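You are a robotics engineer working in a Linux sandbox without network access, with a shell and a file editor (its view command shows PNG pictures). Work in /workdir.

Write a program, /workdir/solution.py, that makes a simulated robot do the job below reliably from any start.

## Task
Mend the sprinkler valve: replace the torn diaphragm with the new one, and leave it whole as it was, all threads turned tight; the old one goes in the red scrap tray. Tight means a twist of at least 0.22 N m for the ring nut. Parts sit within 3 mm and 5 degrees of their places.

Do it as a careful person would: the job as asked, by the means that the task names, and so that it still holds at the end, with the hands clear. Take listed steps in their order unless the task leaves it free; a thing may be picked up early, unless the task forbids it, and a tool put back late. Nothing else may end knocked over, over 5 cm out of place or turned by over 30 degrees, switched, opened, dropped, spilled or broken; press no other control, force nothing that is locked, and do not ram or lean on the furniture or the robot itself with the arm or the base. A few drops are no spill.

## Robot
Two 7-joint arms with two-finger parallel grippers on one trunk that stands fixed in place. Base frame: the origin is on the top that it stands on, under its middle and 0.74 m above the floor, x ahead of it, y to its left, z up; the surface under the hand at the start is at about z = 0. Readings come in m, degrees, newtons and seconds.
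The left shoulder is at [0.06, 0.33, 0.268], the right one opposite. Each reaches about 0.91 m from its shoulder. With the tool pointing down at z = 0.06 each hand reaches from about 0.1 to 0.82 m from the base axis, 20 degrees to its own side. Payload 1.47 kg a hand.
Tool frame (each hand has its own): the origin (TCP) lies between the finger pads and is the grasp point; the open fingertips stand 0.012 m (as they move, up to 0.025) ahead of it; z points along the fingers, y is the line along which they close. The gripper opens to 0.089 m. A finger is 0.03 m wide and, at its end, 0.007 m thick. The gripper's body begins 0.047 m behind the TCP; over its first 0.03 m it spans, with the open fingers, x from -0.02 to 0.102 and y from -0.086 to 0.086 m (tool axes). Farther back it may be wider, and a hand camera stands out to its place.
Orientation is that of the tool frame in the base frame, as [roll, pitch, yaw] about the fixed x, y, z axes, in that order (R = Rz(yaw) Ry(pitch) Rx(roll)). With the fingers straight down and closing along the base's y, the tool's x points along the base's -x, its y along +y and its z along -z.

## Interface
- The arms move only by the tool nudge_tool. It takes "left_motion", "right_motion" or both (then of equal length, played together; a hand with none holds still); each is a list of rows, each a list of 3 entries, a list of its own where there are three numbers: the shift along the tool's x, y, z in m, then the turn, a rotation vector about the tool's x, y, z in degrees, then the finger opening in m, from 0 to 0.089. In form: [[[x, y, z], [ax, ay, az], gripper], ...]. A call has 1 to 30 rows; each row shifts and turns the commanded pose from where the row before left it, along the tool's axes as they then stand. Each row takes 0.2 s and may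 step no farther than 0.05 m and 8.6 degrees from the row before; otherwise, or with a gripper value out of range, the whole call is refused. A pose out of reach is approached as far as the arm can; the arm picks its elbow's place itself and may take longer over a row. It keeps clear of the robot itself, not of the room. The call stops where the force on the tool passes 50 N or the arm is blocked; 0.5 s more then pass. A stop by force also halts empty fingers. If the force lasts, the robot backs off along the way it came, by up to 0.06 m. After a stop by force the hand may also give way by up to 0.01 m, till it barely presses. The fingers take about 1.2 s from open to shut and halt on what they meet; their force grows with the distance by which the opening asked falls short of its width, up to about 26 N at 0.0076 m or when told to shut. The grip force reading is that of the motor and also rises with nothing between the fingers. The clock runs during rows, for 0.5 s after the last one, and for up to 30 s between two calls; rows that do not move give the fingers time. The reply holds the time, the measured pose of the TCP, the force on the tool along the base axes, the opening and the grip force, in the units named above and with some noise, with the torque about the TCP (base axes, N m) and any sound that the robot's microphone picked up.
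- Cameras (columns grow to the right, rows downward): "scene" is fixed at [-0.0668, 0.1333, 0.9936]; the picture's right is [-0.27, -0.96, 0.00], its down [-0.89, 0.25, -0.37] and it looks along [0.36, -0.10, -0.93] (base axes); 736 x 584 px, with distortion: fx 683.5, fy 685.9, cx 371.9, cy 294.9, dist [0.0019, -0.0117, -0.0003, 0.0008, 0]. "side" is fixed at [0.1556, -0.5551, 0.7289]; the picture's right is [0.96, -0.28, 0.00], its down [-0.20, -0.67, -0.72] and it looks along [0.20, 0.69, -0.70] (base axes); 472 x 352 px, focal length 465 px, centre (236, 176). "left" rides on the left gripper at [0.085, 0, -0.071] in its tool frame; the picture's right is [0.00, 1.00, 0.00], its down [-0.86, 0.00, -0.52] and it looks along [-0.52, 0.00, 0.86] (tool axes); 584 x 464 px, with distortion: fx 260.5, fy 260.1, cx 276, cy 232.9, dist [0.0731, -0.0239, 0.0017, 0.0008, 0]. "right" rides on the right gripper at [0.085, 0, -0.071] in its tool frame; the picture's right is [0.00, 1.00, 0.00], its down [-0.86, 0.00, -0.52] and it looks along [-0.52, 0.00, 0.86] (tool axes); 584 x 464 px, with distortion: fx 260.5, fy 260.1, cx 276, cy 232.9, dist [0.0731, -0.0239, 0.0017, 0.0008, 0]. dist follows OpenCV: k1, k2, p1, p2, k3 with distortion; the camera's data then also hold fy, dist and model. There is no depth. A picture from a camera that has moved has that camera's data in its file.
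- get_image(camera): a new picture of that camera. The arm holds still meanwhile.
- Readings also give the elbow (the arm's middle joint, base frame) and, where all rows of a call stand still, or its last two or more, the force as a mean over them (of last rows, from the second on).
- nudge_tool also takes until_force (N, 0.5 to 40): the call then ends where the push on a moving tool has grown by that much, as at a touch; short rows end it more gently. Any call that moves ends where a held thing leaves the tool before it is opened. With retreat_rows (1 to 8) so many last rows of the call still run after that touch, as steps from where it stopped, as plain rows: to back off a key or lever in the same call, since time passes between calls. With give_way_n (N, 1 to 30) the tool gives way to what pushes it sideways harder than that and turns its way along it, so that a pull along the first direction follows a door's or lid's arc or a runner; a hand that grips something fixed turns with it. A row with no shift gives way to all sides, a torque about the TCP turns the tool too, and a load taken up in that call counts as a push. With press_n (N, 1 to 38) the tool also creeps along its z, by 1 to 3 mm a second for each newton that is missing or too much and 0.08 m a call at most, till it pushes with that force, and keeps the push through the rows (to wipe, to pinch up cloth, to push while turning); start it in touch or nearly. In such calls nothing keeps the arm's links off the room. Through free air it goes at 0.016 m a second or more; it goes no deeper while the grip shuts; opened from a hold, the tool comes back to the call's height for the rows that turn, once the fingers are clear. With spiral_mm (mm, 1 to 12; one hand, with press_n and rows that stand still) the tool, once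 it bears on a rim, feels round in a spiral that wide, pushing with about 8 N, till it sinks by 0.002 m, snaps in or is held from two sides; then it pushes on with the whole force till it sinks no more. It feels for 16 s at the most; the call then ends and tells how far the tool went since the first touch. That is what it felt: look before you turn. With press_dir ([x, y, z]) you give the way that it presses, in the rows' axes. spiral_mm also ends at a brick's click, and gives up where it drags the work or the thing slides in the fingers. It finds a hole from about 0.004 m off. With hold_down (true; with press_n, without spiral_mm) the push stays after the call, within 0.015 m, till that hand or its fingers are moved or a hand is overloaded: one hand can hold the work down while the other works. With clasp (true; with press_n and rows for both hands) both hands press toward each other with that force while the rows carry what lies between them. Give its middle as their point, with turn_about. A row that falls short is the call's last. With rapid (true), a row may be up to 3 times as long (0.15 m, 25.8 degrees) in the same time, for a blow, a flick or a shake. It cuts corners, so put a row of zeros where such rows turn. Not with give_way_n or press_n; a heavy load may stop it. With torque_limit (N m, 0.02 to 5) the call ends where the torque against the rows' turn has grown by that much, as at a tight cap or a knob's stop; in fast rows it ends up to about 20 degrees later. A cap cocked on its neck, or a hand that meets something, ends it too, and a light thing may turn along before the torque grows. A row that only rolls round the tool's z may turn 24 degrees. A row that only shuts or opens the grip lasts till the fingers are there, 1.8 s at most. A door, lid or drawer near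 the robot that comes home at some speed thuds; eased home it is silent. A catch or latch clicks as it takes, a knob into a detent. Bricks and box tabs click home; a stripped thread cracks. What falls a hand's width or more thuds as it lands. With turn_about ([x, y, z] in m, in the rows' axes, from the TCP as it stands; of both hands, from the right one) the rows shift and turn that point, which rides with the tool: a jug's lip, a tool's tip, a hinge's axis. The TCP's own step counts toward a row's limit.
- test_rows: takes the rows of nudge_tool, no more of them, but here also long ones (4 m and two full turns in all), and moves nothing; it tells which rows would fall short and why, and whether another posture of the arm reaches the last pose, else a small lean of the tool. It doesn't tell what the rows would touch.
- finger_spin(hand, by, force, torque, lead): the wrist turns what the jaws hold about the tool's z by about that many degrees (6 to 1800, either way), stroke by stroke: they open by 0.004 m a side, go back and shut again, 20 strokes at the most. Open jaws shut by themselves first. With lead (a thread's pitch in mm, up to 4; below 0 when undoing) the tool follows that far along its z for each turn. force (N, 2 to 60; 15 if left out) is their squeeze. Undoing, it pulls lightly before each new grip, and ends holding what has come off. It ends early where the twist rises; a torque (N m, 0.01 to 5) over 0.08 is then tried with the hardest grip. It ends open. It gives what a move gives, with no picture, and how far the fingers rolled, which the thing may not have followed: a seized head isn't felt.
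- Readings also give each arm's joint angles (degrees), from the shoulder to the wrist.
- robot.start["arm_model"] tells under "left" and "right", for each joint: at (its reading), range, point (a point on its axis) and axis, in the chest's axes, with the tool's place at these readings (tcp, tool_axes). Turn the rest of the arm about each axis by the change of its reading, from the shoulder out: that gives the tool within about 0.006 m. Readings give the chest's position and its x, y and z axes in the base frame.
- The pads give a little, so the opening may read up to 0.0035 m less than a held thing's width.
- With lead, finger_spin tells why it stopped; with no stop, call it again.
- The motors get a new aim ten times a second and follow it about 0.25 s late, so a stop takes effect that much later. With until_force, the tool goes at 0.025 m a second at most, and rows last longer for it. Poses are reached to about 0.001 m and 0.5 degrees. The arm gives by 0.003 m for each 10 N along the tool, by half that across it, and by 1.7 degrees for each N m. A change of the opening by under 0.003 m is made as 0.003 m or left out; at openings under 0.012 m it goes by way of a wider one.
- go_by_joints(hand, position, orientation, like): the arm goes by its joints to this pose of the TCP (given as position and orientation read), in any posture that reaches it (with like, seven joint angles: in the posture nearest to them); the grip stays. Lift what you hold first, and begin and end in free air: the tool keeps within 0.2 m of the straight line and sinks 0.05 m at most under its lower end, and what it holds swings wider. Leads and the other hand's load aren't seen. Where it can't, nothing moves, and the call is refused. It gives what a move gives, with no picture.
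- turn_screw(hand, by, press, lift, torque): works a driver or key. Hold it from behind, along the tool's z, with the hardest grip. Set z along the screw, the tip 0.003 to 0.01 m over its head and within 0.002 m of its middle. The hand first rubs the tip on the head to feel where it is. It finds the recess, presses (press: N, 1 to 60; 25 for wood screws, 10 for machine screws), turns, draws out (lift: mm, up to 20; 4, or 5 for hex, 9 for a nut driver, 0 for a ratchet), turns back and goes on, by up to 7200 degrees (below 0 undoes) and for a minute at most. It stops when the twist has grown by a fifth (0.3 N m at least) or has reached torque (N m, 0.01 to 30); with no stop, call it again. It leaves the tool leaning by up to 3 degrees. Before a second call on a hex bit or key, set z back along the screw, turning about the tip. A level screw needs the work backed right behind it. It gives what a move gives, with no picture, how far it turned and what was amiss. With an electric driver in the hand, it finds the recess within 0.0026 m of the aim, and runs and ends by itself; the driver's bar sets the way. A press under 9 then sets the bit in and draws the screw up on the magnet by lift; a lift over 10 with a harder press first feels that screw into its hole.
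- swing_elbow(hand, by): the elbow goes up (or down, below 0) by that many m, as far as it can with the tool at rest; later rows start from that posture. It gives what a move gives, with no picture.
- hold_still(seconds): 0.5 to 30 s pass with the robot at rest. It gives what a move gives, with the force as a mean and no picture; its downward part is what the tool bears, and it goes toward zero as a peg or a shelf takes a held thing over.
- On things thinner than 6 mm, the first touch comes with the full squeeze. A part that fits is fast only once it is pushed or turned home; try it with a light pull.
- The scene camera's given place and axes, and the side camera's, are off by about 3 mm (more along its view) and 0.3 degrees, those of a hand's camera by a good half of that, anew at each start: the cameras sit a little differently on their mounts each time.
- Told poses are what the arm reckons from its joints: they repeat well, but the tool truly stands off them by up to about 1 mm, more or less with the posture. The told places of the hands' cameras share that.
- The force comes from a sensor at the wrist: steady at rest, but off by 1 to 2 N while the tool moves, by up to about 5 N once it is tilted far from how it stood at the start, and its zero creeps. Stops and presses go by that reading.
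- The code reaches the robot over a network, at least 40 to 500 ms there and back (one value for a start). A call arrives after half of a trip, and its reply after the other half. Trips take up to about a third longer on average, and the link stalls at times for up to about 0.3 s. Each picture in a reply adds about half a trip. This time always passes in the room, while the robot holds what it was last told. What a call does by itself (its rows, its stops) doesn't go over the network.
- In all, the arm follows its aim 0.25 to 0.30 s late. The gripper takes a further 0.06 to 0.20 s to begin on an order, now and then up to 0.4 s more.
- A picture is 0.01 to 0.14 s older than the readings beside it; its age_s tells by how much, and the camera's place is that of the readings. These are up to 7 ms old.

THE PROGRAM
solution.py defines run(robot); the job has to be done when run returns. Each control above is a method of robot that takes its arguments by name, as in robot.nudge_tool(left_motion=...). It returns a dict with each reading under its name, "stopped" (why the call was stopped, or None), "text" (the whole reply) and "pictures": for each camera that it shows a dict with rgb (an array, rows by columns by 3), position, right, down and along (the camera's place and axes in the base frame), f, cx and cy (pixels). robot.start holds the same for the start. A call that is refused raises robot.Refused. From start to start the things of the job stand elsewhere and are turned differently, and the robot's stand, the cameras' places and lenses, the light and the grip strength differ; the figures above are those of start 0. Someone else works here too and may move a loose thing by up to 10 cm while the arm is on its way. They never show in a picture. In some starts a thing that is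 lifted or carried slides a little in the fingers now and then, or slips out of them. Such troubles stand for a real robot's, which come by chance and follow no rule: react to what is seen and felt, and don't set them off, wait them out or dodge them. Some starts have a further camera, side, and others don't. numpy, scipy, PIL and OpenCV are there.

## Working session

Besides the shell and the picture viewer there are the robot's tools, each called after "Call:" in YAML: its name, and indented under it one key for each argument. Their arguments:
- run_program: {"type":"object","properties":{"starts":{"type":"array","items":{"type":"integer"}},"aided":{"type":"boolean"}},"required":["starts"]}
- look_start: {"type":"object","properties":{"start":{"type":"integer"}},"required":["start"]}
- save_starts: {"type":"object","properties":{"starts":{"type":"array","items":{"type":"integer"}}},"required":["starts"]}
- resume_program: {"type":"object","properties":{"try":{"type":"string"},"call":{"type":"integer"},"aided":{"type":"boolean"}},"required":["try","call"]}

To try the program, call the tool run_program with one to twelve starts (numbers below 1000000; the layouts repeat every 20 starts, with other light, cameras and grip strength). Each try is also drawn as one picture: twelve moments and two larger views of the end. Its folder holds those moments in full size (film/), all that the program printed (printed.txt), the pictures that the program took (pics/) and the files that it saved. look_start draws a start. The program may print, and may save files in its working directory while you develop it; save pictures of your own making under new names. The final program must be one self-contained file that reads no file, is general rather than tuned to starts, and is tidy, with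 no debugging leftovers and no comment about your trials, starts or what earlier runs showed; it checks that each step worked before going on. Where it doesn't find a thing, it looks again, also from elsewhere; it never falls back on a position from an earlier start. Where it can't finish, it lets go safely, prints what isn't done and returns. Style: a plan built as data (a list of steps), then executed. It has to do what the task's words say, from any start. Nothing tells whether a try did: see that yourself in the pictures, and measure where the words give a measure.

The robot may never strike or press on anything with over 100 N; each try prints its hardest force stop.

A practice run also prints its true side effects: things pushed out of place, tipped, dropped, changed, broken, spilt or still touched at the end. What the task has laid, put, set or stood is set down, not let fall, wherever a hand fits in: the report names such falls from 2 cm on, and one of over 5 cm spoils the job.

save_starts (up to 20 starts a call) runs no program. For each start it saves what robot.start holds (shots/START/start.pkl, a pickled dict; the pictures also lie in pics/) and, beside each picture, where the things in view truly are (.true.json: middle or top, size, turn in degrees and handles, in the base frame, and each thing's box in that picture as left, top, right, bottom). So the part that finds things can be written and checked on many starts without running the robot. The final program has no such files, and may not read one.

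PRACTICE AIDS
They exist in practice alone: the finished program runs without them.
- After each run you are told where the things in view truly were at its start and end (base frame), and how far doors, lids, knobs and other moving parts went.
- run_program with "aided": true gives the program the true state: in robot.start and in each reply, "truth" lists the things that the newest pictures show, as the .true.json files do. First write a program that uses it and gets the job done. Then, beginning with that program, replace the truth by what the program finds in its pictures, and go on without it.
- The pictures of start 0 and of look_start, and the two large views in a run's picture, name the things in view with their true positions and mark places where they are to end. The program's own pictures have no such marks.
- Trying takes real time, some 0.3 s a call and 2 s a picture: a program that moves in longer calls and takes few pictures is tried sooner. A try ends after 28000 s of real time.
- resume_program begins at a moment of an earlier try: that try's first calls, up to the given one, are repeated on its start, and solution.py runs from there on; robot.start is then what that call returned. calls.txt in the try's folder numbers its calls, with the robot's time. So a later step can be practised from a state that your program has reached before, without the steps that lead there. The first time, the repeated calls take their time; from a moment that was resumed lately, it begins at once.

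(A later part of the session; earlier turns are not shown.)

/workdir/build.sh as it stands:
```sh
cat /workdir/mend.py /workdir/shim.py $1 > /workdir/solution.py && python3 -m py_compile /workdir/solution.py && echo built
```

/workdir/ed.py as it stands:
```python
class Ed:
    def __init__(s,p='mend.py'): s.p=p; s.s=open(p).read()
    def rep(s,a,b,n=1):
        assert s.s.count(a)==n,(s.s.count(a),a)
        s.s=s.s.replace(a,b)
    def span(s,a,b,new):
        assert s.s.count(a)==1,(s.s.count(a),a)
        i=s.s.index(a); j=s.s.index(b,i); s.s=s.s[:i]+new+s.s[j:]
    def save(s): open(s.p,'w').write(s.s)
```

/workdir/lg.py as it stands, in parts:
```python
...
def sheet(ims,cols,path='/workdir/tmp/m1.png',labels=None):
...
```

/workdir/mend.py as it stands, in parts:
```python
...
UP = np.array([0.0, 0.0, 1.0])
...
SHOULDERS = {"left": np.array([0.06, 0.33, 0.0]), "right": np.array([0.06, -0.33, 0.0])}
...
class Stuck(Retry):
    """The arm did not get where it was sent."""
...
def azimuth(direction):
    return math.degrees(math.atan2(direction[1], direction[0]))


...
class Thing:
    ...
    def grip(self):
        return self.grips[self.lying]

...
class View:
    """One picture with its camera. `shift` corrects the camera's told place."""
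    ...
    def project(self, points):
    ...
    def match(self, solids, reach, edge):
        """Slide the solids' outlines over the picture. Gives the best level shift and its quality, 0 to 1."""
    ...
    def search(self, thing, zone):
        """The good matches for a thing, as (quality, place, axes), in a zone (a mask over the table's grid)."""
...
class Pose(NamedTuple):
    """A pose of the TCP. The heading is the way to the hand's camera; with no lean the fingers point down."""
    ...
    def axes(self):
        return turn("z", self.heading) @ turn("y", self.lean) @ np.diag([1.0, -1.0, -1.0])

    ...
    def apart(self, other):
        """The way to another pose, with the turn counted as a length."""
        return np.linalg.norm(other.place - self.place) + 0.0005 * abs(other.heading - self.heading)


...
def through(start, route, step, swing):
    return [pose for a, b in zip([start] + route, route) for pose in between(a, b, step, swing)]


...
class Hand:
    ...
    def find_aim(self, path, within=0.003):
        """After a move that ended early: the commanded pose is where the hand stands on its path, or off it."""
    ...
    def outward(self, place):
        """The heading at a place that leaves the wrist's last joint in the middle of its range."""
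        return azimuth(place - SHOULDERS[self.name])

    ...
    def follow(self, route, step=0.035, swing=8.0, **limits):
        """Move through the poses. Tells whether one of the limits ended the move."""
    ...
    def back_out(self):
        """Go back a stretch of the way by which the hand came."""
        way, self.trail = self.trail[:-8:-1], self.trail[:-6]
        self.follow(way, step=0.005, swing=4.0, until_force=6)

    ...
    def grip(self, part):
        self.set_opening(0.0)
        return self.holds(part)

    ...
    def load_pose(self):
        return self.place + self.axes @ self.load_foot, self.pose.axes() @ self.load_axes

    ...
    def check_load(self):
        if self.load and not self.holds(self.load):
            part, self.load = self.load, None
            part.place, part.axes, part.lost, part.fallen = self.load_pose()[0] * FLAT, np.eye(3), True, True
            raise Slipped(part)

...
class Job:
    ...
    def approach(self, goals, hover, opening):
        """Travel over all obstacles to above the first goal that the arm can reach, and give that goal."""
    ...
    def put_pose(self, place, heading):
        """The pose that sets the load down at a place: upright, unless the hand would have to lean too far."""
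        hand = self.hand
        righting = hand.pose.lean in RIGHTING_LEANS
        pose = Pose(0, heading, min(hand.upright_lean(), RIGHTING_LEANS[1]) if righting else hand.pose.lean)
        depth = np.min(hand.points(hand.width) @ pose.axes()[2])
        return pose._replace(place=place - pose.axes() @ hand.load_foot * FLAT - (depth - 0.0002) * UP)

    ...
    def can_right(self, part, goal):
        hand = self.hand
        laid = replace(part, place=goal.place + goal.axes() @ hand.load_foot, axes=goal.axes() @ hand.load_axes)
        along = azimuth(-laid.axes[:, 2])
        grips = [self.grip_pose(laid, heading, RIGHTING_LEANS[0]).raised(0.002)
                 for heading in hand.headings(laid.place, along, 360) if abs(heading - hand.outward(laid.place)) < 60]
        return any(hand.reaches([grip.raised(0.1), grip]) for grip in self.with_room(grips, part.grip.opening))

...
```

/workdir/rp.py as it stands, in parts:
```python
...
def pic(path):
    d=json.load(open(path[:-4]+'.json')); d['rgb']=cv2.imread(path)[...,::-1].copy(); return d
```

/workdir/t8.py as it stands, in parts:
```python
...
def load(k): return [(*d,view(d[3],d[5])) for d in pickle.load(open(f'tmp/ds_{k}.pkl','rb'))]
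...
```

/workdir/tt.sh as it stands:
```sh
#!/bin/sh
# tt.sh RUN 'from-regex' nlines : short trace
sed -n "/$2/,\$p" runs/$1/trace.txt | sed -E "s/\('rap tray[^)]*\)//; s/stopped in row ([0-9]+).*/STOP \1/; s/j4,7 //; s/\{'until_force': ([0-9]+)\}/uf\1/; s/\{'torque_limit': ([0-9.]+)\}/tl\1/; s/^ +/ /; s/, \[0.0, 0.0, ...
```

```bash
cd /workdir; cp mend.py old_mend_019.py; head -8 runs/019_start37/trace.txt | cut -c1-330; python3 - <<'EOF'
import pickle
for s in (17,37):
    d=pickle.load(open(f'shots/{s}/start.pkl','rb'))
    print({k:v for k,v in d.items() if k.startswith(('left','right')) and ('posi' in k or 'joint' in k or 'orien' in k)})
print(d['arm_model']['left'])
EOF
sh tt.sh 019_start1 "STEP ('insert', 'new" 32 200 | grep -v test; grep -n "approach\|STEP" runs/019_start17/trace.txt | cut -c1-120
```

```text
STEP ('survey', None) call 0 t 0
    search green [('0.64', [0.18, 0.066, 0.0], [0.0, 0.0, 1.0])]
    spot ('valve', True, [0.1801, 0.0665, 0.0])
    search red [('1.07', [0.241, -0.203, 0.0], [0.0, 0.0, 1.0]), ('1.06', [0.241, -0.203, 0.0], [0.0, 0.0, 1.0]), ('1.06', [0.241, -0.203, 0.0], [0.0, 0.0, 1.0])]
    spot ('tray', True, [0.2405, -0.2032, 0.0])
    search blue [('1.04', [0.061, -0.212, 0.0], [0.0, 0.0, 1.0])]
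    spot ('new diaphragm', True, [0.0613, -0.2118, 0.0])
      #1 t6 l 16r  p[0.2901, 0.5016, 0.3996] w0.0888 F[-0.2, -0.1, -0.4] Tz0.00 j4,7 [119, -72]  
{'left_position': [0.3699, 0.1278, 0.3473], 'left_orientation': [180.0, 0.0, -180.0], 'left_joint angles': [40.1, -21.0, -5.6, 118.1, -2.0, 82.8, -144.9], 'right_position': [0.3562, -0.1628, 0.33], 'right_orientation': [-179.9, 0.0, -179.9], 'right_joint angles': [59.7, -29.9, -23.0, 125.5, -11.3, 82.6, -139.1]}
{'left_position': [0.385, 0.069, 0.3486], 'left_orientation': [-180.0, 0.0, 179.9], 'left_joint angles': [46.4, -12.0, -6.8, 109.8, -1.4, 82.1, -140.1], 'right_position': [0.3406, -0.1933, 0.4172], 'right_orientation': [-180.0, 0.0, 180.0], 'right_joint angles': [66.2, -33.9, -25.4, 112.3, -14.0, 98.7, -137.4]}
{'at': [46.44, -11.99, -6.76, 109.77, -1.45, 82.13, -140.07], 'range': [[-175.0, 175.0], [-116.0, 118.0], [-175.0, 175.0], [-3.0, 181.0], [-175.0, 175.0], [-95.0, 178.0], [-175.0, 175.0]], 'point': [[0.06, 0.33, 0.0], [0.06, 0.33, 0.0], [0.0181, 0.3741, 0.2866], [0.0577, 0.3414, 0.2975], [0.3268, 0.1178, 0.3274], [0.3268, 0.1178, 0.3274], [0.3851, 0.069, 0.2304]], 'axis': [[0.0, 0.0, -1.0], [0.7247, 0.6891, 0.0], [0.1431, -0.1505, -0.9782], [0.6403, 0.7677, -0.0244], [-0.7586, 0.6371, 0.1367], [0.6432, 0.7657, 0.0006], [-0.0004, -0.0003, 1.0]], 'slides': [False, False, False, False, False, False, False], 'tcp': [0.3851, 0.069, 0.0806], 'tool_axes': [[-1.0, 0.0017, -0.0004], [0.0017, 1.0, 0.0003], [0.0004, 0.0003, -1.0]]}
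STEP ('insert','new diaphragm') call 91 t 206.7
 #93 t214 l 30r  p[0.0849,-0.0656,0.0913] w0.0260 F[0.0,-0.2,-0.4] Tz-0.01 [121,47]  
 approach ('left',[0.0841,-0.0664,0.0374],-69,17,20)
 #94 pic left [('iaphragm',[0.081,-0.055,0.014],0),('e bonnet',[0.2,-0.173,0.032],0),('ring nut',[0.124,-0.14,0.01],0),]
 search blue [('0.89',[0.082,-0.057,0.0])]
 spot ('new diaphragm',True,[0.0819,-0.0567,0.0])
 #95 t218 l 15r uf6 p[0.0858,-0.0639,0.0378] w0.0260 F[0.0,-0.1,-0.2] Tz0.00 [123,49]  
 #96 pic left [('iaphragm',[0.081,-0.055,0.014],0),('e bonnet',[0.2,-0.173,0.032],0),('ring nut',[0.124,-0.14,0.01],0),]
 fit Q0.56 [0.0823,-0.0574,0.0] shift [0.3,-0.7,0.0]
 #97 t221 l 1r  p[0.0859,-0.064,0.0379] w0.0084 F[0.0,-0.2,-0.3] Tz-0.01 [123,49]  
 #98 t222 l 3r  p[0.0857,-0.0642,0.0525] w0.0084 F[-0.2,0.0,-0.5] Tz-0.02 [123,48]  
 #106 t231 l 22r  p[0.4079,-0.2113,0.0673] w0.0084 F[0.4,-0.1,-0.4] Tz0.01 [21,-22]  
 approach ('left',[0.4088,-0.2122,0.0381],-84,-27,20.0)
 #107 t235 l 15r uf4 p[0.4087,-0.2125,0.0379] w0.0084 F[0.2,-0.6,-0.1] Tz0.00 [24,-25] STOP 13
 lower ('gap -0.2','xy err',[-0.1,-0.3],'foot',[5.2,0.0,38.4])
 #108 t236 l 1r  p[0.4087,-0.2125,0.0378] w0.0260 F[0.1,-0.1,-0.6] Tz0.01 [24,-25]  
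 #109 t238 l 3r  p[0.409,-0.2107,0.0749] w0.0260 F[0.3,-0.1,-0.4] Tz0.01 [20,-26]  
insert new diaphragm: the arm did not get where it was sent; trying again
 #110 t244 l 30r uf6 p[0.3037,-0.159,0.0751] w0.0260 F[0.3,-0.3,-0.3] Tz0.01 [84,-10]  
 #111 t247 l 9r uf6 p[0.2711,-0.1428,0.0833] w0.0260 F[0.2,-0.5,-0.3] Tz0.00 [92,-7]  
 #113 t250 l 10r  p[0.4081,-0.2031,0.0889] w0.0260 F[-0.1,-0.2,-0.2] Tz0.00 [83,-30]  
 approach ('left',[0.408,-0.2044,0.0389],-84,-27,0)
 #114 pic left [('iaphragm',[0.408,-0.202,0.014],0),('e spring',[0.26,-0.156,0.013],0),('e bonnet',[0.2,-0.173,0.032],0),('ring nut',[0.124,-0.14,0.01],0),('iaphragm',[0.29,-0.251,0.018],0),]
 search blue [('0.95',[0.408,-0.204,0.0],[0.0,-0.0,1.0])]
 spot ('new diaphragm',True,[0.4079,-0.204,0.0])
 #115 t254 l 14r uf6 p[0.4074,-0.2037,0.0393] w0.0260 F[0.2,-0.2,-0.3] Tz0.00 [84,-30]  
1:STEP ('survey', None) call 0 t 0
11:STEP ('centre_on_valve', None) call 3 t 9.3
14:    approach ('left', [0.1923, 0.0698, 0.0983], 72, 135, 0.0)
18:    approach ('left', [0.1923, 0.0698, 0.0983], -108, -45, 0.0)
30:STEP ('unscrew', 'ring nut') call 19 t 46.9
66:STEP ('set_aside', 'ring nut') call 54 t 134.2
68:    approach ('left', [0.1359, -0.1401, 0.0265], 57, 138, 0.0)
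76:STEP ('set_aside', 'bonnet') call 60 t 146.0
78:    approach ('left', [0.1797, 0.0703, 0.138], 57, 122, 0.0)
84:    approach ('left', [0.2674, 0.1199, 0.064], -168, -123, 0.0)
92:STEP ('set_aside', 'spring') call 72 t 174.2
94:    approach ('left', [0.1797, 0.0703, 0.1093], -108, -43, 0.0)
99:    approach ('left', [0.1838, -0.1005, 0.036], -108, -34, 0.0)
107:STEP ('scrap', 'torn diaphragm') call 83 t 195.9
109:    approach ('left', [0.1797, 0.0703, 0.1089], -108, -43, 0.0)
114:    approach ('left', [0.2529, -0.2007, 0.0432], -108, -38, 0.0)
126:STEP ('insert', 'new diaphragm') call 97 t 223.5
143:    approach ('left', [0.0783, -0.2031, 0.0374], 42, 130, 20)
158:    approach ('left', [0.0678, -0.2027, 0.0374], 40, 129, 20)
171:    approach ('left', [0.3553, -0.2434, 0.0377], -95, -33, 20.0)
181:    approach ('left', [0.3557, -0.2385, 0.0389], -95, -33, 0)
195:    approach ('left', [0.1797, 0.0703, 0.1085], -95, -30, 0.0)
200:STEP ('insert', 'spring') call 157 t 301.6
202:    approach ('left', [0.1838, -0.1013, 0.0353], -108, -34, 0)
212:    approach ('left', [0.1797, 0.0705, 0.1096], -108, -43, 0.0)
217:STEP ('insert', 'bonnet') call 169 t 325.0
219:    approach ('left', [0.268, 0.119, 0.063], -168, -123, 0)
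229:    approach ('left', [0.1797, 0.0705, 0.1376], -108, -43, 0.0)
234:STEP ('screw_on', 'ring nut') call 181 t 349.7
236:    approach ('left', [0.1375, -0.1398, 0.0263], 27, 108, 0)
250:    approach ('left', [0.1799, 0.0704, 0.107], 27, 92, 0.0)
281:STEP ('withdraw', None) call 224 t 471.2
```

```bash
cd /workdir; sed -n 143,172p runs/019_start17/trace.txt | sed -E "s/\('rap tray[^)]*\)//; s/j4,7 //; s/^ +/ /; s/, /,/g" | cut -c1-190; sh tt.sh 019_start10 "STEP ('insert', 'new" 60 150 | grep "approach\|lower\|STEP"; grep -h "lower (" runs/019_start*/trace.txt | awk '{print $3}' | tr '\n' ' '
```

```text
 approach ('left',[0.0783,-0.2031,0.0374],42,130,20)
 #115 pic left [('iaphragm',[0.061,-0.209,0.014],0),('e bonnet',[0.268,0.119,0.032],0),('ring nut',[0.138,-0.14,0.01],0),]
 search blue [('0.95',[0.061,-0.208,0.0],[0.0,0.0,1.0])]
 spot ('new diaphragm',True,[0.0613,-0.2081,0.0])
insert new diaphragm: it is not where it was; trying again
 #117 t239 l 9r  p[0.0761,-0.2041,0.0919] w0.0258 F[0.1,-0.6,-0.1] Tz-0.02 [121,98]  
insert new diaphragm: the arm did not get where it was sent; trying again
 #118 t242 l 10r {'until_force': 6} p[0.0981,-0.2033,0.0914] w0.0258 F[-0.1,-0.5,-0.3] Tz-0.02 [116,74]  
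 #119 test left hand would fall short: row 4,5,6,7,8,9,10,11,12,13,14,15,16,17,18,19,20,21 (row 4: the arm would meet the other arm; short by 0.001 m and 4.0 degree
 #120 test left hand would fall short: row 11,12,13,14,15,16,17,18,19,20 (row 11: the arm would meet the robot's body; short by 0.01 m and 13.0 degrees; no clear posture re
 #121 test left hand would fall short: row 9,10,11,12,13,14,15,16,17,18,19,20 (row 9: the arm would meet the robot's body; short by 0.011 m and 19.0 degrees; no clear pos
 #122 test left hand would fall short: row 4,5,6,7,8,9,10,11,12,13,14,15,16,17,18,19,20 (row 4: the arm would meet the other arm; short by 0.001 m and 4.0 degrees; n
 #123 test left hand would fall short: row 11,12,13,14,15,16,17,18,19 (row 11: the arm would meet the robot's body; short by 0.01 m and 13.0 degrees; no clear posture reache
 #124 test left hand would fall short: row 9,10,11,12,13,14,15,16,17,18,19,20 (row 9: the arm would meet the robot's body; short by 0.007 m and 11.0 degrees; no clear pos
 #126 t246 l 7r  p[0.0695,-0.2021,0.0923] w0.0258 F[0.3,-0.2,0.2] Tz-0.01 [122,88]  
 approach ('left',[0.0678,-0.2027,0.0374],40,129,20)
 #127 pic left [('iaphragm',[0.061,-0.209,0.014],0),('e bonnet',[0.268,0.119,0.032],0),('ring nut',[0.138,-0.14,0.01],0),]
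 search blue [('0.96',[0.061,-0.208,0.0],[0.0,0.0,1.0])]
 spot ('new diaphragm',True,[0.0611,-0.2084,0.0])
 #128 t252 l 15r {'until_force': 6} p[0.0679,-0.2041,0.0372] w0.0258 F[-0.1,0.0,0.1] Tz0.00 [125,117]  
 #129 pic left [('iaphragm',[0.061,-0.209,0.014],0),('e bonnet',[0.268,0.119,0.032],0),('ring nut',[0.138,-0.14,0.01],0),]
 fit Q0.57 [0.0617,-0.2078,0.0] shift [0.6,0.5,0.0]
 #130 t254 l 1r  p[0.0677,-0.204,0.0374] w0.0084 F[0.0,0.2,0.1] Tz0.01 [125,117]  
 #131 t256 l 3r  p[0.0674,-0.2032,0.0523] w0.0084 F[0.3,-0.1,-0.1] Tz-0.01 [125,117]  
 #132 test left hand would fall short: row 16 (row 16: the arm is stretched; short by 0.02 m and 8.0 degrees; no clear posture reaches the last pose from here; it does with the tool
 #133 test left hand would fall short: row 20 (row 20: the arm is stretched; short by 0.014 m and 0.0 degrees; no clear posture reaches the last pose from here; it does with the too
 #134 test left hand would fall short: row 15,16,17,18 (row 15: the arm is stretched; short by 0.007 m and 6.0 degrees; no clear posture reaches the last pose from here; it does 
 #136 t262 l 21r  p[0.3552,-0.2446,0.0654] w0.0084 F[0.1,0.1,0.0] Tz0.01 [29,-22]  
 approach ('left',[0.3553,-0.2434,0.0377],-95,-33,20.0)
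 #137 t266 l 15r {'until_force': 4} p[0.3553,-0.2443,0.0374] w0.0084 F[-0.1,0.2,-0.1] Tz0.00 [33,-20] stopped in row 14 (left hand): the force on the tool changed by as much as  
STEP ('insert','new diaphragm') call 91 t 210.6
 approach ('right',[0.101,-0.0516,0.0374],-27,-109,20)
 approach ('right',[0.3272,-0.1237,0.0378],-27,-65,20.0)
 lower ('gap -0.3','xy err',[0.4,0.6],'foot',[5.2,-0.0,38.1])
 approach ('right',[0.3204,-0.1199,0.0389],-27,-66,0)
 approach ('right',[0.2303,0.1702,0.109],-27,-98,0.0)
 lower ('gap -0.4','xy err',[0.4,-0.0],'foot',[0.5,0.0,38.8])
STEP ('insert','spring') call 122 t 270.6
 approach ('right',[0.3327,0.0888,0.0353],213,156,0)
 approach ('right',[0.2308,0.17,0.1098],183,112,0.0)
 lower ('gap -0.6','xy err',[0.2,0.3],'foot',[0.0,-0.0,35.1])
-0.3', -0.1', -1.0', -0.4', -0.2', -0.3', -0.6', -0.2', -0.2', -0.7', -0.2', -0.7', -0.5', -0.3', -0.4', -0.6', -0.0', 0.0', -1.6', -0.1', -0.9', -0.4', -0.1', -1.0', -0.6', -0.1', -0.7', -0.2', -0.7', -0.4', -0.3', -0.1', -1.0', 0.0', -0.4', -0.1', -0.2', -0.8', -0.8', 9.5', -0.7', 0.0', 0.3', 
```

```bash
cd /workdir; cat > e20.py <<'EOF'
from ed import Ed
e=Ed()
e.rep('''    """The arm did not get where it was sent."""
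''','''    """An arm has been held up."""

    def __init__(self, hand):
        super().__init__("the arm did not get where it was sent")
        self.hand = hand
''')
e.rep('''raise Stuck("the arm did not get where it was sent")''','raise Stuck(self)')
e.rep('''            self.hand.back_out()''','''            trouble.hand.back_out()''')
e.rep('''        self.follow(way, step=0.005, swing=4.0, until_force=6)
''','''        if way:
            self.follow(way, step=0.005, swing=4.0, until_force=6)
''')
e.rep('''        if hand.place[2] < 0.3:
            hand.follow([hand.pose.at(0.33)])
        hand.trail = []
        hand.follow([Pose(place, hand.outward(place) + twist)])
''','''        if hand.place[2] < 0.3:
            hand.follow([hand.pose.at(0.33)], slack=0.03)
        hand.trail = []
        hand.follow([Pose(place, hand.outward(place) + twist)], slack=0.08)
''')
e.rep('''    def follow(self, route, step=0.035, swing=8.0, **limits):
        """Move through the poses. Tells whether one of the limits ended the move."""''','''    def follow(self, route, step=0.035, swing=8.0, slack=0.008, **limits):
        """Move through the poses, to within the slack. Tells whether one of the limits ended the move."""''')
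e.rep('''            short = np.linalg.norm(self.place - self.pose.place) > 0.008 or np.linalg.norm(miss) > 0.1
            if stopped or short:
                self.find_aim([start] + through(start, part, 0.0005, 1.0))
            self.check_load()
            if stopped and limits:
                return True
            if stopped or short:
                raise Stuck(self)
        if self.load or self.opening:
''','''            short = max(np.linalg.norm(self.place - self.pose.place), 0.08 * np.linalg.norm(miss))
            if stopped or short > 0.008:
                self.find_aim([start] + through(start, part, 0.0005, 1.0))
            self.check_load()
            if stopped and limits:
                return True
            if stopped or short > slack:
                raise Stuck(self)
        if short <= 0.008 and (self.load or self.opening):
''')
e.rep('''    def headings(self, place,''','''    def at_ease(self, pose):
        """Whether the arm is neither folded up nor stretched out at a pose."""
        return 0.27 < np.linalg.norm(pose.wrist() - SHOULDERS[self.name] - SHOULDER_HEIGHT * UP) < 0.66

    def headings(self, place,''')
e.rep('''    def at(self, height):''','''    def wrist(self):
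        return self.place - 0.247 * self.axes()[:, 2]

    def at(self, height):''')
e.rep('''        wrist = -0.247 * pose.axes()[:, 2]
        to_shoulder = SHOULDERS[self.name] + 0.268 * UP - pose.place - wrist
''','''        wrist = pose.wrist() - pose.place
        to_shoulder = SHOULDERS[self.name] + SHOULDER_HEIGHT * UP - pose.wrist()
''')
e.rep('''"right": np.array([0.06, -0.33, 0.0])}
''','''"right": np.array([0.06, -0.33, 0.0])}
SHOULDER_HEIGHT = 0.268
''')
e.rep('''            goals = [self.put_pose(place, heading) for heading in hand.headings(place)]
            if (goals[0].axes() @ hand.load_axes)[2, 2] < 0.5:
                goals = [goal for goal in goals if self.can_right(part, goal)]
            yield from''','''            goals = [self.put_pose(place, heading) for heading in hand.headings(place)]
            goals = [goal for goal in goals if hand.at_ease(goal)
                     and ((goal.axes() @ hand.load_axes)[2, 2] > 0.5 or self.can_right(part, goal))]
            yield from''')
e.rep('''        as_it_was = hand.pose.heading - azimuth(hand.load_pose()[1][:, 0]) * (part is self.things["bonnet"])
        goal = self.approach([self.put_pose(seat, np.clip(as_it_was, *self.stroke))], 0.02, part.grip.opening)
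''','''        heading = hand.pose.heading
        if part is self.things["bonnet"]:       # it goes back turned as it was
            heading = nearest_turn(heading - azimuth(hand.load_pose()[1][:, 0]), np.mean(self.stroke))
        goal = self.approach([self.put_pose(seat, np.clip(heading, *self.stroke))], 0.02, part.grip.opening)
''')
e.rep('''def drum(''','''def nearest_turn(angle, near):
    """The same angle, give or take whole turns, that lies nearest to another."""
    return near + (angle - near + 180) % 360 - 180


def drum(''')
e.span('''        heading = azimuth(self.axes[:, 1]) + 90
''','''    def outward''','''        def here(pose):
            return Pose(self.place, nearest_turn(azimuth(self.axes[:, 1]) + 90, pose.heading), pose.lean)

        nearest = min(path, key=lambda pose: pose.apart(here(pose)))
        if np.linalg.norm(nearest.place - self.place) < within and abs(here(nearest).heading - nearest.heading) < 1.5:
            self.pose, self.aim_axes = nearest, nearest.axes()
        else:
            self.pose, self.aim_axes = here(nearest), self.axes

''')
e.rep('''            liked = hand.outward(over) + (hand.pose.heading + bool(angle) * 120 - hand.outward(over) + 180) % 360 - 180
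''','''            liked = nearest_turn(hand.pose.heading + bool(angle) * 120, hand.outward(over))
''')
e.save()
EOF
python3 e20.py && sh build.sh inject.py
```

```text
built
```

Call:
run_program:
  starts: [37,2,5,8,9,13]
  aided: true

```text
start 37: the program ran to its end; ended at 361 s after 144 calls; force stops 0; side effects: none; picture: runs/020_start37/film.png
truly, at the start (base frame, m): new diaphragm middle [0.061, -0.209, 0.014], turned 3.0 degrees; valve bonnet middle [0.18, 0.07, 0.107], turned -90.0 degrees; ring nut middle [0.18, 0.07, 0.082], turned -90.0 degrees; red scrap tray top [0.24, -0.2, 0.004], turned -90.0 degrees; leaflet middle [0.391, 0.101, 0.133], turned -96.0 degrees; red scrap tray middle [0.24, -0.2, 0.013], turned -90.0 degrees
truly, at the end (base frame, m): new diaphragm middle [0.061, -0.209, 0.014], turned 3.0 degrees; valve spring middle [0.18, 0.07, 0.087], turned -90.0 degrees; valve bonnet middle [0.24, -0.224, 0.022], turned 108.0 degrees; ring nut middle [0.125, -0.14, 0.01], turned -50.0 degrees; torn diaphragm middle [0.18, 0.07, 0.084], turned -90.0 degrees; red scrap tray top [0.232, -0.203, 0.004], turned -90.0 degrees
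DROP ('set_aside', 'bonnet') at [0.3301, -0.1532, 0.1446]
set aside bonnet: it slipped out of the fingers; trying again
set aside bonnet: no hand can get at it; trying again
set aside bonnet: no hand can get at it; trying again
set aside bonnet: no hand can get at it; trying again
set aside bonnet: no hand can get at it; trying again
set aside bonnet: no hand can get at it; trying again
set aside bonnet: no hand can get at it; trying again
set aside bonnet: no hand can get at it; trying again
set aside bonnet: no hand can get at it; trying again
set aside bonnet: no hand can get at it; trying again
set aside bonnet: no hand can get at it; trying again
set aside bonnet: no hand can get at it; trying again
Stopped at 'set aside bonnet': no hand can get at it.
Not done: set aside bonnet, set aside spring, scrap torn diaphragm, insert new diaphragm, insert spring, insert bonnet, screw on ring nut, withdraw.

start 2: the program ran to its end; ended at 396 s after 215 calls; force stops 0; side effects: none; picture: runs/020_start2/film.png
truly, at the start (base frame, m): new diaphragm middle [0.188, -0.1, 0.014], turned 41.0 degrees; valve bonnet middle [0.38, 0.12, 0.107], turned -90.0 degrees; ring nut middle [0.38, 0.12, 0.082], turned -90.0 degrees; red scrap tray top [0.325, -0.149, 0.004], turned -165.0 degrees; leaflet middle [0.624, 0.082, 0.133], turned -106.0 degrees; red scrap tray middle [0.325, -0.149, 0.013], turned -165.0 degrees
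truly, at the end (base frame, m): new diaphragm middle [0.229, 0.075, 0.014], turned 91.0 degrees; valve spring middle [0.381, 0.321, 0.013], turned -88.0 degrees; valve bonnet middle [0.26, -0.004, 0.032], turned -90.0 degrees; ring nut middle [0.165, 0.086, 0.01], turned -87.0 degrees; torn diaphragm middle [0.325, -0.15, 0.018], turned -105.0 degrees; red scrap tray top [0.325, -0.149, 0.004], turned -165.0 degrees
insert new diaphragm: it is not where it was; trying again
DROP ('insert', 'new diaphragm') at [0.2714, 0.0911, 0.0758]
insert new diaphragm: it slipped out of the fingers; trying again
insert new diaphragm: no hand can get at it; trying again
insert new diaphragm: the fingers did not close on it; trying again
insert new diaphragm: the fingers did not close on it; trying again
insert new diaphragm: it is not where it was; trying again
insert new diaphragm: no hand can get at it; trying again
insert new diaphragm: no hand can get at it; trying again
insert new diaphragm: no hand can get at it; trying again
insert new diaphragm: no hand can get at it; trying again
insert new diaphragm: no hand can get at it; trying again
insert new diaphragm: no hand can get at it; trying again
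Stopped at 'insert new diaphragm': no hand can get at it.
Not done: insert new diaphragm, insert spring, insert bonnet, screw on ring nut, withdraw.

start 5: the program ran to its end; ended at 358 s after 168 calls; force stops 0; side effects: sv torn was dropped, not set down; picture: runs/020_start5/film.png
truly, at the start (base frame, m): new diaphragm middle [0.184, -0.094, 0.014], turned 170.0 degrees; valve bonnet middle [0.38, 0.12, 0.107], turned -90.0 degrees; ring nut middle [0.38, 0.12, 0.082], turned -90.0 degrees; red scrap tray top [0.4, -0.074, 0.004], turned 8.0 degrees; leaflet middle [0.604, 0.171, 0.133], turned -85.0 degrees; red scrap tray middle [0.4, -0.074, 0.013], turned 8.0 degrees
truly, at the end (base frame, m): new diaphragm middle [0.184, -0.094, 0.014], turned 170.0 degrees; valve spring middle [0.439, 0.317, 0.013], turned -89.0 degrees; valve bonnet middle [0.26, -0.008, 0.032], turned -90.0 degrees; ring nut middle [0.22, 0.09, 0.01], turned -50.0 degrees; torn diaphragm middle [0.477, 0.121, 0.01], turned -65.0 degrees; red scrap tray top [0.4, -0.074, 0.004], turned 8.0 degrees
DROP ('set_aside', 'ring nut') at [0.2196, 0.0919, 0.0563]
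set aside ring nut: it slipped out of the fingers; trying again
DROP ('scrap', 'torn diaphragm') at [0.3847, 0.0706, 0.1401]
scrap torn diaphragm: it slipped out of the fingers; trying again
scrap torn diaphragm: no hand can get at it; trying again
scrap torn diaphragm: no hand can get at it; trying again
scrap torn diaphragm: no hand can get at it; trying again
scrap torn diaphragm: no hand can get at it; trying again
scrap torn diaphragm: no hand can get at it; trying again
scrap torn diaphragm: no hand can get at it; trying again
scrap torn diaphragm: no hand can get at it; trying again
scrap torn diaphragm: no hand can get at it; trying again
scrap torn diaphragm: no hand can get at it; trying again
scrap torn diaphragm: no hand can get at it; trying again
scrap torn diaphragm: no hand can get at it; trying again
Stopped at 'scrap torn diaphragm': no hand can get at it.
Not done: scrap torn diaphragm, insert new diaphragm, insert spring, insert bonnet, screw on ring nut, withdraw.

start 8: the program ran to its end; ended at 398 s after 361 calls; force stops 0; side effects: none; picture: runs/020_start8/film.png
truly, at the start (base frame, m): new diaphragm middle [0.231, -0.328, 0.014], turned -93.0 degrees; valve bonnet middle [0.23, 0.07, 0.107], turned -90.0 degrees; ring nut middle [0.23, 0.07, 0.082], turned -90.0 degrees; red scrap tray top [0.258, -0.146, 0.004], turned -6.0 degrees; leaflet middle [0.485, 0.102, 0.133], turned -99.0 degrees; red scrap tray middle [0.258, -0.146, 0.013], turned -6.0 degrees
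truly, at the end (base frame, m): new diaphragm middle [0.231, -0.328, 0.014], turned -93.0 degrees; valve spring middle [0.337, 0.203, 0.008], turned -166.0 degrees; valve bonnet middle [0.337, 0.136, 0.032], turned 60.0 degrees; ring nut middle [0.12, -0.137, 0.01], turned -50.0 degrees; torn diaphragm middle [0.23, 0.071, 0.084], turned -90.0 degrees; red scrap tray top [0.258, -0.146, 0.004], turned -6.0 degrees
DROP ('set_aside', 'spring') at [0.3329, 0.2198, 0.0642]
set aside spring: it slipped out of the fingers; trying again
set aside spring: no hand can get at it; trying again
set aside spring: no hand can get at it; trying again
set aside spring: no hand can get at it; trying again
set aside spring: no hand can get at it; trying again
set aside spring: no hand can get at it; trying again
set aside spring: no hand can get at it; trying again
set aside spring: no hand can get at it; trying again
set aside spring: no hand can get at it; trying again
set aside spring: no hand can get at it; trying again
set aside spring: no hand can get at it; trying again
set aside spring: no hand can get at it; trying again
Stopped at 'set aside spring': no hand can get at it.
Not done: set aside spring, scrap torn diaphragm, insert new diaphragm, insert spring, insert bonnet, screw on ring nut, withdraw.

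start 9: the program ran to its end; ended at 562 s after 299 calls; force stops 0; side effects: none; picture: runs/020_start9/film.png
truly, at the start (base frame, m): new diaphragm middle [0.171, -0.042, 0.014], turned 89.0 degrees; valve bonnet middle [0.28, 0.12, 0.107], turned -90.0 degrees; ring nut middle [0.28, 0.12, 0.082], turned -90.0 degrees; red scrap tray top [0.225, -0.16, 0.004], turned -175.0 degrees; leaflet middle [0.556, 0.007, 0.133], turned -90.0 degrees; red scrap tray middle [0.225, -0.16, 0.013], turned -175.0 degrees
truly, at the end (base frame, m): new diaphragm middle [0.208, 0.037, 0.01], turned 169.0 degrees; valve spring middle [0.33, -0.129, 0.008], turned -102.0 degrees; valve bonnet middle [0.165, 0.055, 0.032], turned -77.0 degrees; ring nut middle [0.392, 0.303, 0.01], turned -7.0 degrees; torn diaphragm middle [0.225, -0.16, 0.018], turned -83.0 degrees; red scrap tray top [0.225, -0.161, 0.004], turned -175.0 degrees; red scrap tray middle [0.225, -0.161, 0.013], turned -175.0 degrees; leaflet middle [0.556, 0.007, 0.133], turned -90.0 degrees
DROP ('set_aside', 'ring nut') at [0.3878, 0.2804, 0.055]
set aside ring nut: it slipped out of the fingers; trying again
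DROP ('set_aside', 'bonnet') at [0.2796, 0.1198, 0.1828]
set aside bonnet: it slipped out of the fingers; trying again
DROP ('set_aside', 'spring') at [0.367, 0.1106, 0.1168]
set aside spring: it slipped out of the fingers; trying again
set aside spring: no hand can get at it; trying again
set aside spring: no hand can get at it; trying again
DROP ('scrap', 'torn diaphragm') at [0.2799, 0.1208, 0.1408]
scrap torn diaphragm: it slipped out of the fingers; trying again
DROP ('insert', 'new diaphragm') at [0.2366, 0.0559, 0.1018]
insert new diaphragm: it slipped out of the fingers; trying again
insert new diaphragm: the fingers did not close on it; trying again
insert new diaphragm: the fingers did not close on it; trying again
insert new diaphragm: the fingers did not close on it; trying again
insert new diaphragm: the fingers did not close on it; trying again
insert new diaphragm: the fingers did not close on it; trying again
insert new diaphragm: the fingers did not close on it; trying again
insert new diaphragm: the fingers did not close on it; trying again
insert new diaphragm: the fingers did not close on it; trying again
insert new diaphragm: the fingers did not close on it; trying again
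insert new diaphragm: the fingers did not close on it; trying again
insert new diaphragm: the fingers did not close on it; trying again
Stopped at 'insert new diaphragm': the fingers did not close on it.
Not done: insert new diaphragm, insert spring, insert bonnet, screw on ring nut, withdraw.

start 13: the program ran to its end; ended at 365 s after 179 calls; force stops 0; side effects: none; picture: runs/020_start13/film.png
truly, at the start (base frame, m): new diaphragm middle [0.212, -0.009, 0.014], turned 147.0 degrees; valve bonnet middle [0.38, 0.12, 0.107], turned -90.0 degrees; ring nut middle [0.38, 0.12, 0.082], turned -90.0 degrees; red scrap tray top [0.282, -0.142, 0.004], turned -131.0 degrees; red scrap tray middle [0.282, -0.142, 0.013], turned -131.0 degrees; leaflet middle [0.607, 0.096, 0.133], turned -106.0 degrees
truly, at the end (base frame, m): new diaphragm middle [0.212, -0.009, 0.014], turned 147.0 degrees; valve spring middle [0.284, -0.012, 0.013], turned -105.0 degrees; valve bonnet middle [0.381, 0.337, 0.032], turned -90.0 degrees; ring nut middle [0.23, 0.091, 0.01], turned -161.0 degrees; torn diaphragm middle [0.267, 0.114, 0.023], turned -90.0 degrees; red scrap tray top [0.282, -0.142, 0.004], turned -131.0 degrees; red scrap tray middle [0.282, -0.142, 0.013], turned -131.0 degrees; leaflet middle [0.607, 0.096, 0.133], turned -106.0 degrees
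DROP ('set_aside', 'ring nut') at [0.3552, 0.1163, 0.1823]
set aside ring nut: it slipped out of the fingers; trying again
DROP ('scrap', 'torn diaphragm') at [0.3556, 0.1208, 0.1408]
scrap torn diaphragm: it slipped out of the fingers; trying again
scrap torn diaphragm: no hand can get at it; trying again
scrap torn diaphragm: no hand can get at it; trying again
scrap torn diaphragm: no hand can get at it; trying again
scrap torn diaphragm: no hand can get at it; trying again
scrap torn diaphragm: it is not where it was; trying again
scrap torn diaphragm: it is not where it was; trying again
scrap torn diaphragm: it is not where it was; trying again
scrap torn diaphragm: no hand can get at it; trying again
scrap torn diaphragm: no hand can get at it; trying again
scrap torn diaphragm: no hand can get at it; trying again
scrap torn diaphragm: the fingers did not close on it; trying again
Stopped at 'scrap torn diaphragm': the fingers did not close on it.
Not done: scrap torn diaphragm, insert new diaphragm, insert spring, insert bonnet, screw on ring nut, withdraw.
```

```bash
cd /workdir; cp mend.py old_mend_020.py
cat > ts.sh <<'EOF'
#!/bin/sh
# ts.sh RUN from-regex nlines [name-regex] : very short trace
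sed -n "/$2/,\$p" runs/$1/trace.txt | grep -v " test " | python3 -c "
import sys,re
name='${4:-zzz}'
for l in sys.stdin:
    l=l.rstrip()
    m=re.match(r' *#(\d+) pic (\w+) (.*)',l)
    if m:
        l='#%s pic %s %s'%(m[1],m[2][0],[t[1:] for t in eval(m[3]) if re.search(name,t[0])])
    l=re.sub(r'stopped in row (\d+).*',r'STOP\1',l).replace('j4,7 ','').replace(', ',',').replace(',[0.0,0.0,1.0]','').replace(\"{'until_force': \",'{uf').replace('; trying again','')
    l=re.sub(r' Tz\S+','',l)
    print(l.strip()[:${5:-150}])
" | head -$3
EOF
sh ts.sh 020_start2 "^DROP" 48 iaph; cat rp.py; ls runs/020_start2/pics | tail -30 | tr '\n' ' '
```

```text
DROP ('insert','new diaphragm') at [0.2714,0.0911,0.0758]
insert new diaphragm: it slipped out of the fingers
#112 t208 l 10r  p[0.2717,0.0913,0.2399] w0.0888 F[0.1,0.0,-0.5] [143,99]
approach ('left',[0.2713,0.0912,0.24],64,112,0.0)
#113 pic l [([0.261,0.08,0.023],50),([0.325,-0.15,0.018],0)]
search blue [('0.78',[0.251,0.084,0.018],[0.6,-0.6,-0.6]),('0.78',[0.251,0.084,0.018],[0.6,-0.6,-0.6]),('0.39',[0.248,0.079,0.0])]
spot ('new diaphragm',True,[0.2505,0.0838,0.018])
approach None
#114 t210 l 3r  p[0.2718,0.0915,0.3302] w0.0888 F[-0.1,0.1,-0.3] [129,100]
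#115 t213 l 12r  p[0.2793,0.5009,0.4] w0.0888 F[0.3,0.0,-0.1] [120,104]
approach None
#116 t214 r 1r  p[0.2794,-0.4996,0.4001] w0.0888 F[0.2,0.5,0.3] [120,-65]
insert new diaphragm: no hand can get at it
#118 t220 l 30r  p[0.2509,0.0831,0.2399] w0.0888 F[0.2,0.0,-0.5] [144,129]
approach ('left',[0.2505,0.0838,0.24],83,135,0.0)
#119 pic l [([0.261,0.08,0.023],50),([0.325,-0.15,0.018],0)]
search blue [('0.75',[0.254,0.082,0.018],[-0.8,0.2,-0.6]),('0.75',[0.254,0.082,0.018],[-0.8,0.2,-0.6]),('0.36',[0.254,0.061,0.018],[0.6,0.6,-0.6])]
spot ('new diaphragm',True,[0.2539,0.0815,0.018])
#121 t228 l 30r  p[0.2498,0.083,0.0854] w0.0622 F[-0.2,0.1,-0.7] [159,-77]
#122 t230 l 9r  p[0.2498,0.0829,0.0851] w0.0622 F[-0.1,0.3,-0.4] [159,-128]
approach ('left',[0.2491,0.0827,0.0267],-194,-141,0)
#123 pic l [([0.261,0.08,0.023],50),([0.325,-0.15,0.018],0)]
search blue [('0.87',[0.252,0.081,0.018],[-0.8,0.2,-0.6]),('0.86',[0.252,0.081,0.018],[-0.8,0.2,-0.6]),('0.37',[0.254,0.081,0.018],[-0.7,0.4,-0.6])]
spot ('new diaphragm',True,[0.2524,0.0814,0.018])
#124 t235 l 16r {uf6} p[0.2482,0.0831,0.0264] w0.0622 F[0.0,0.3,-0.1] [162,-136]
#125 pic l [([0.261,0.08,0.023],50),([0.325,-0.15,0.018],0)]
fit Q0.34 [0.249,0.0832,0.018] shift [-3.4,1.8,0.0]
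#126 t236 l 1r  p[0.2482,0.0831,0.0269] w0.0326 F[0.7,0.3,0.2] [161,-136]
#127 t238 l 1r  p[0.2482,0.0831,0.0268] w0.0625 F[0.2,0.1,-0.2] [161,-136]
#128 t239 l 6r  p[0.2482,0.0838,0.0774] w0.0625 F[0.1,0.2,-0.4] [160,-129]
insert new diaphragm: the fingers did not close on it
#130 t242 l 10r  p[0.253,0.0811,0.2401] w0.0888 F[0.2,0.3,-0.4] [143,-114]
approach ('left',[0.2524,0.0814,0.24],-179,-127,0.0)
#131 pic l [([0.256,0.081,0.022],37),([0.325,-0.15,0.018],0)]
search blue [('0.68',[0.242,0.083,0.018],[0.8,-0.1,-0.6]),('0.60',[0.252,0.081,0.018],[-0.8,0.2,-0.6]),('0.45',[0.25,0.082,0.0])]
spot ('new diaphragm',True,[0.2418,0.0829,0.018])
#133 t246 l 14r  p[0.2599,0.0808,0.0894] w0.0622 F[0.1,0.2,0.2] [134,-165]
approach ('left',[0.2591,0.0805,0.031],-188,-137,-32)
#134 pic l [([0.256,0.081,0.022],37),([0.325,-0.15,0.018],0)]
search blue [('0.68',[0.244,0.084,0.018],[0.8,-0.1,-0.6]),('0.65',[0.252,0.082,0.018],[-0.8,0.2,-0.6]),('0.39',[0.252,0.082,0.0])]
spot ('new diaphragm',True,[0.2438,0.0837,0.018])
#135 t250 l 16r {uf6} p[0.2623,0.0812,0.0307] w0.0622 F[0.2,-0.1,-0.1] [134,-174]
#136 pic l [([0.256,0.081,0.022],37)]
fit Q0.68 [0.2424,0.0843,0.018] shift [-1.4,0.5,0.0]
#137 t252 l 1r  p[0.2619,0.0812,0.0312] w0.0115 F[0.0,0.3,0.0] [134,-174] STOP1
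#138 t254 l 1r  p[0.2619,0.0812,0.031] w0.0614 F[-0.1,0.2,-0.2] [134,-174]
#139 t256 l 6r  p[0.2614,0.0816,0.0809] w0.0614 F[0.0,0.1,0.2] [134,-166]
insert new diaphragm: the fingers did not close on it
import json,glob,cv2,numpy as np
def pic(path):
    d=json.load(open(path[:-4]+'.json')); d['rgb']=cv2.imread(path)[...,::-1].copy(); return d
174_left.json 174_left.png 178_left.json 178_left.png 181_left.json 181_left.png 185_left.json 185_left.png 189_left.json 189_left.png 196_left.json 196_left.png 201_left.json 201_left.png 204_left.json 204_left.png 212_left.json 212_left.png 219_left.json 219_left.png 224_left.json 224_left.png 231_left.json 231_left.png 239_left.json 239_left.png 243_left.json 243_left.png 247_left.json 247_left.png Exception ignored on flushing sys.stdout:
BrokenPipeError: [Errno 32] Broken pipe
```

```bash
cd /workdir; cat runs/020_start2/pics/174_left.json | cut -c1-700; echo; ls runs/020_start2/pics/*.png | wc -l; grep -c get_image runs/020_start2/calls.txt; cat lg.py
```

```text
{"position": [0.2761, 0.0038, 0.3096], "right": [-0.9276, -0.3737, -0.0007], "down": [-0.3189, 0.7907, 0.5225], "along": [-0.1947, 0.4849, -0.8526], "f": 260.5, "cx": 276.0, "cy": 232.9, "fy": 260.1, "dist": [0.0731, -0.0239, 0.0017, 0.0008, 0], "model": "radial", "age_s": 0.043}

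39
35
import pickle,glob,numpy as np,cv2,functools
@functools.lru_cache(None)
def log(run):
    return pickle.load(open(glob.glob(f'/workdir/runs/{run}')[0]+'/log.pkl','rb'))
def sheet(ims,cols,path='/workdir/tmp/m1.png',labels=None):
    h=max(i.shape[0] for i in ims);w=max(i.shape[1] for i in ims)
    rows=-(-len(ims)//cols);out=np.zeros((rows*h,cols*w,3),'uint8')
    for k,i in enumerate(ims):
        if i.ndim==2: i=np.dstack([i]*3)
        i=np.ascontiguousarray(i)
        if labels: cv2.putText(i,str(labels[k]),(3,12),0,0.42,(255,255,0),1)
        out[k//cols*h:k//cols*h+i.shape[0],k%cols*w:k%cols*w+i.shape[1]]=i
    cv2.imwrite(path,out[...,::-1])
```

```bash
cd /workdir; cat > pc.py <<'EOF'
"""pc.py RUN calls x,y,z [half-size m] : crops of get_image pictures around a point -> tmp/m1.png"""
import sys,glob,numpy as np,cv2
from rp import pic
from lg import sheet
def files(run):
    calls=[int(l.split()[0]) for l in open(f'/workdir/runs/{run}/calls.txt') if 'get_image' in l]
    fs=sorted(glob.glob(f'/workdir/runs/{run}/pics/*.png'),key=lambda p:int(p.split('/')[-1].split('_')[0]))
    return dict(zip(calls,fs[-len(calls):]))
def crop(p,at,half,size=260):
    from mend import View
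    v=View(p); c=v.project(np.array(at)); r=half*p['f']/((np.array(at)-v.eye)@v.axes[2])
    k=size/2/r; M=np.float32([[k,0,size/2-k*c[0]],[0,k,size/2-k*c[1]]])
    return cv2.warpAffine(p['rgb'],M,(size,size),flags=cv2.INTER_CUBIC)
if __name__=='__main__':
    ims=[];labs=[]
    a=sys.argv[1:]
    while a:
        run,calls,at,half=a[:4]; a=a[4:]
        F=files(run)
        for c in map(int,calls.split(',')):
            ims.append(crop(pic(F[c]),list(map(float,at.split(','))),float(half))); labs.append(f'{run[9:]}#{c}')
    sheet(ims,min(len(ims),5),labels=labs)
EOF
for r in 37 5 8 9 13; do echo "== $r"; grep -n "DROP\|spot (\|no hand\|did not close" runs/020_start$r/trace.txt | sed -n '/DROP/,$p' | cut -c1-90 | uniq -f3 | tail -8; done; grep -A6 "DROP" runs/020_start{37,5,8,9,13}/trace.txt | grep " pic " | cut -c1-50
```

```text
== 37
178:set aside bonnet: no hand can get at it; trying again
184:    spot ('bonnet', True, [0.2319, -0.2536, 0.0249])
190:set aside bonnet: no hand can get at it; trying again
197:    spot ('bonnet', True, [0.2335, -0.2549, 0.0249])
203:set aside bonnet: no hand can get at it; trying again
209:    spot ('bonnet', True, [0.2334, -0.253, 0.0249])
215:set aside bonnet: no hand can get at it; trying again
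219:Stopped at 'set aside bonnet': no hand can get at it.
== 5
220:scrap torn diaphragm: no hand can get at it; trying again
225:    spot ('torn diaphragm', True, [0.4743, 0.1327, 0.018])
231:scrap torn diaphragm: no hand can get at it; trying again
236:    spot ('torn diaphragm', True, [0.4742, 0.1326, 0.018])
242:scrap torn diaphragm: no hand can get at it; trying again
247:    spot ('torn diaphragm', True, [0.474, 0.1327, 0.018])
253:scrap torn diaphragm: no hand can get at it; trying again
257:Stopped at 'scrap torn diaphragm': no hand can get at it.
== 8
439:set aside spring: no hand can get at it; trying again
532:    spot ('spring', True, [0.2283, 0.2216, 0.008])
537:set aside spring: no hand can get at it; trying again
564:    spot ('spring', True, [0.2672, -0.0747, 0.008])
570:set aside spring: no hand can get at it; trying again
590:    spot ('spring', True, [0.2307, -0.0818, 0.008])
596:set aside spring: no hand can get at it; trying again
600:Stopped at 'set aside spring': no hand can get at it.
== 9
478:    spot ('new diaphragm', True, [0.218, 0.0315, 0.018])
485:insert new diaphragm: the fingers did not close on it; trying again
490:    spot ('new diaphragm', True, [0.2176, 0.0313, 0.018])
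495:    spot ('new diaphragm', True, [0.2181, 0.0313, 0.018])
502:insert new diaphragm: the fingers did not close on it; trying again
507:    spot ('new diaphragm', True, [0.2182, 0.0321, 0.018])
519:insert new diaphragm: the fingers did not close on it; trying again
524:Stopped at 'insert new diaphragm': the fingers did not close on it.
== 13
232:    spot ('torn diaphragm', True, [0.2606, 0.1117, 0.018])
238:scrap torn diaphragm: no hand can get at it; trying again
244:    spot ('torn diaphragm', True, [0.2625, 0.112, 0.018])
250:scrap torn diaphragm: no hand can get at it; trying again
256:    spot ('torn diaphragm', True, [0.2625, 0.1119, 0.018])
262:    spot ('torn diaphragm', True, [0.2613, 0.1119, 0.018])
269:scrap torn diaphragm: the fingers did not close on it; trying again
274:Stopped at 'scrap torn diaphragm': the fingers did not close on it.
runs/020_start37/trace.txt-      #67 pic left [('i
runs/020_start5/trace.txt-      #56 pic left [('ia
runs/020_start5/trace.txt-      #104 pic left [('i
runs/020_start8/trace.txt-      #79 pic left [('ia
runs/020_start9/trace.txt-      #56 pic left [('ia
runs/020_start9/trace.txt-      #101 pic left [('i
runs/020_start9/trace.txt-      #179 pic left [('i
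runs/020_start13/trace.txt-      #55 pic left [('i
runs/020_start13/trace.txt-      #103 pic left [('
```

```bash
cd /workdir; grep " pic " runs/020_start9/trace.txt | sed -n '/#179/,$p' | cut -c1-16 | head -5 | tr '\n' ' '; python3 pc.py 020_start2 113,123 0.261,0.08,0.02 0.07 020_start37 67 0.24,-0.22,0.02 0.1 020_start5 104 0.477,0.121,0.01 0.12 020_start8 79 0.337,0.203,0.01 0.1 020_start9 179 0.208,0.037,0.01 0.07 020_start13 103 0.267,0.114,0.02 0.09 && echo ok
```

```text
      #179 pic l       #182 pic l       #184 pic l       #190 pic l       #193 pic l ok
```

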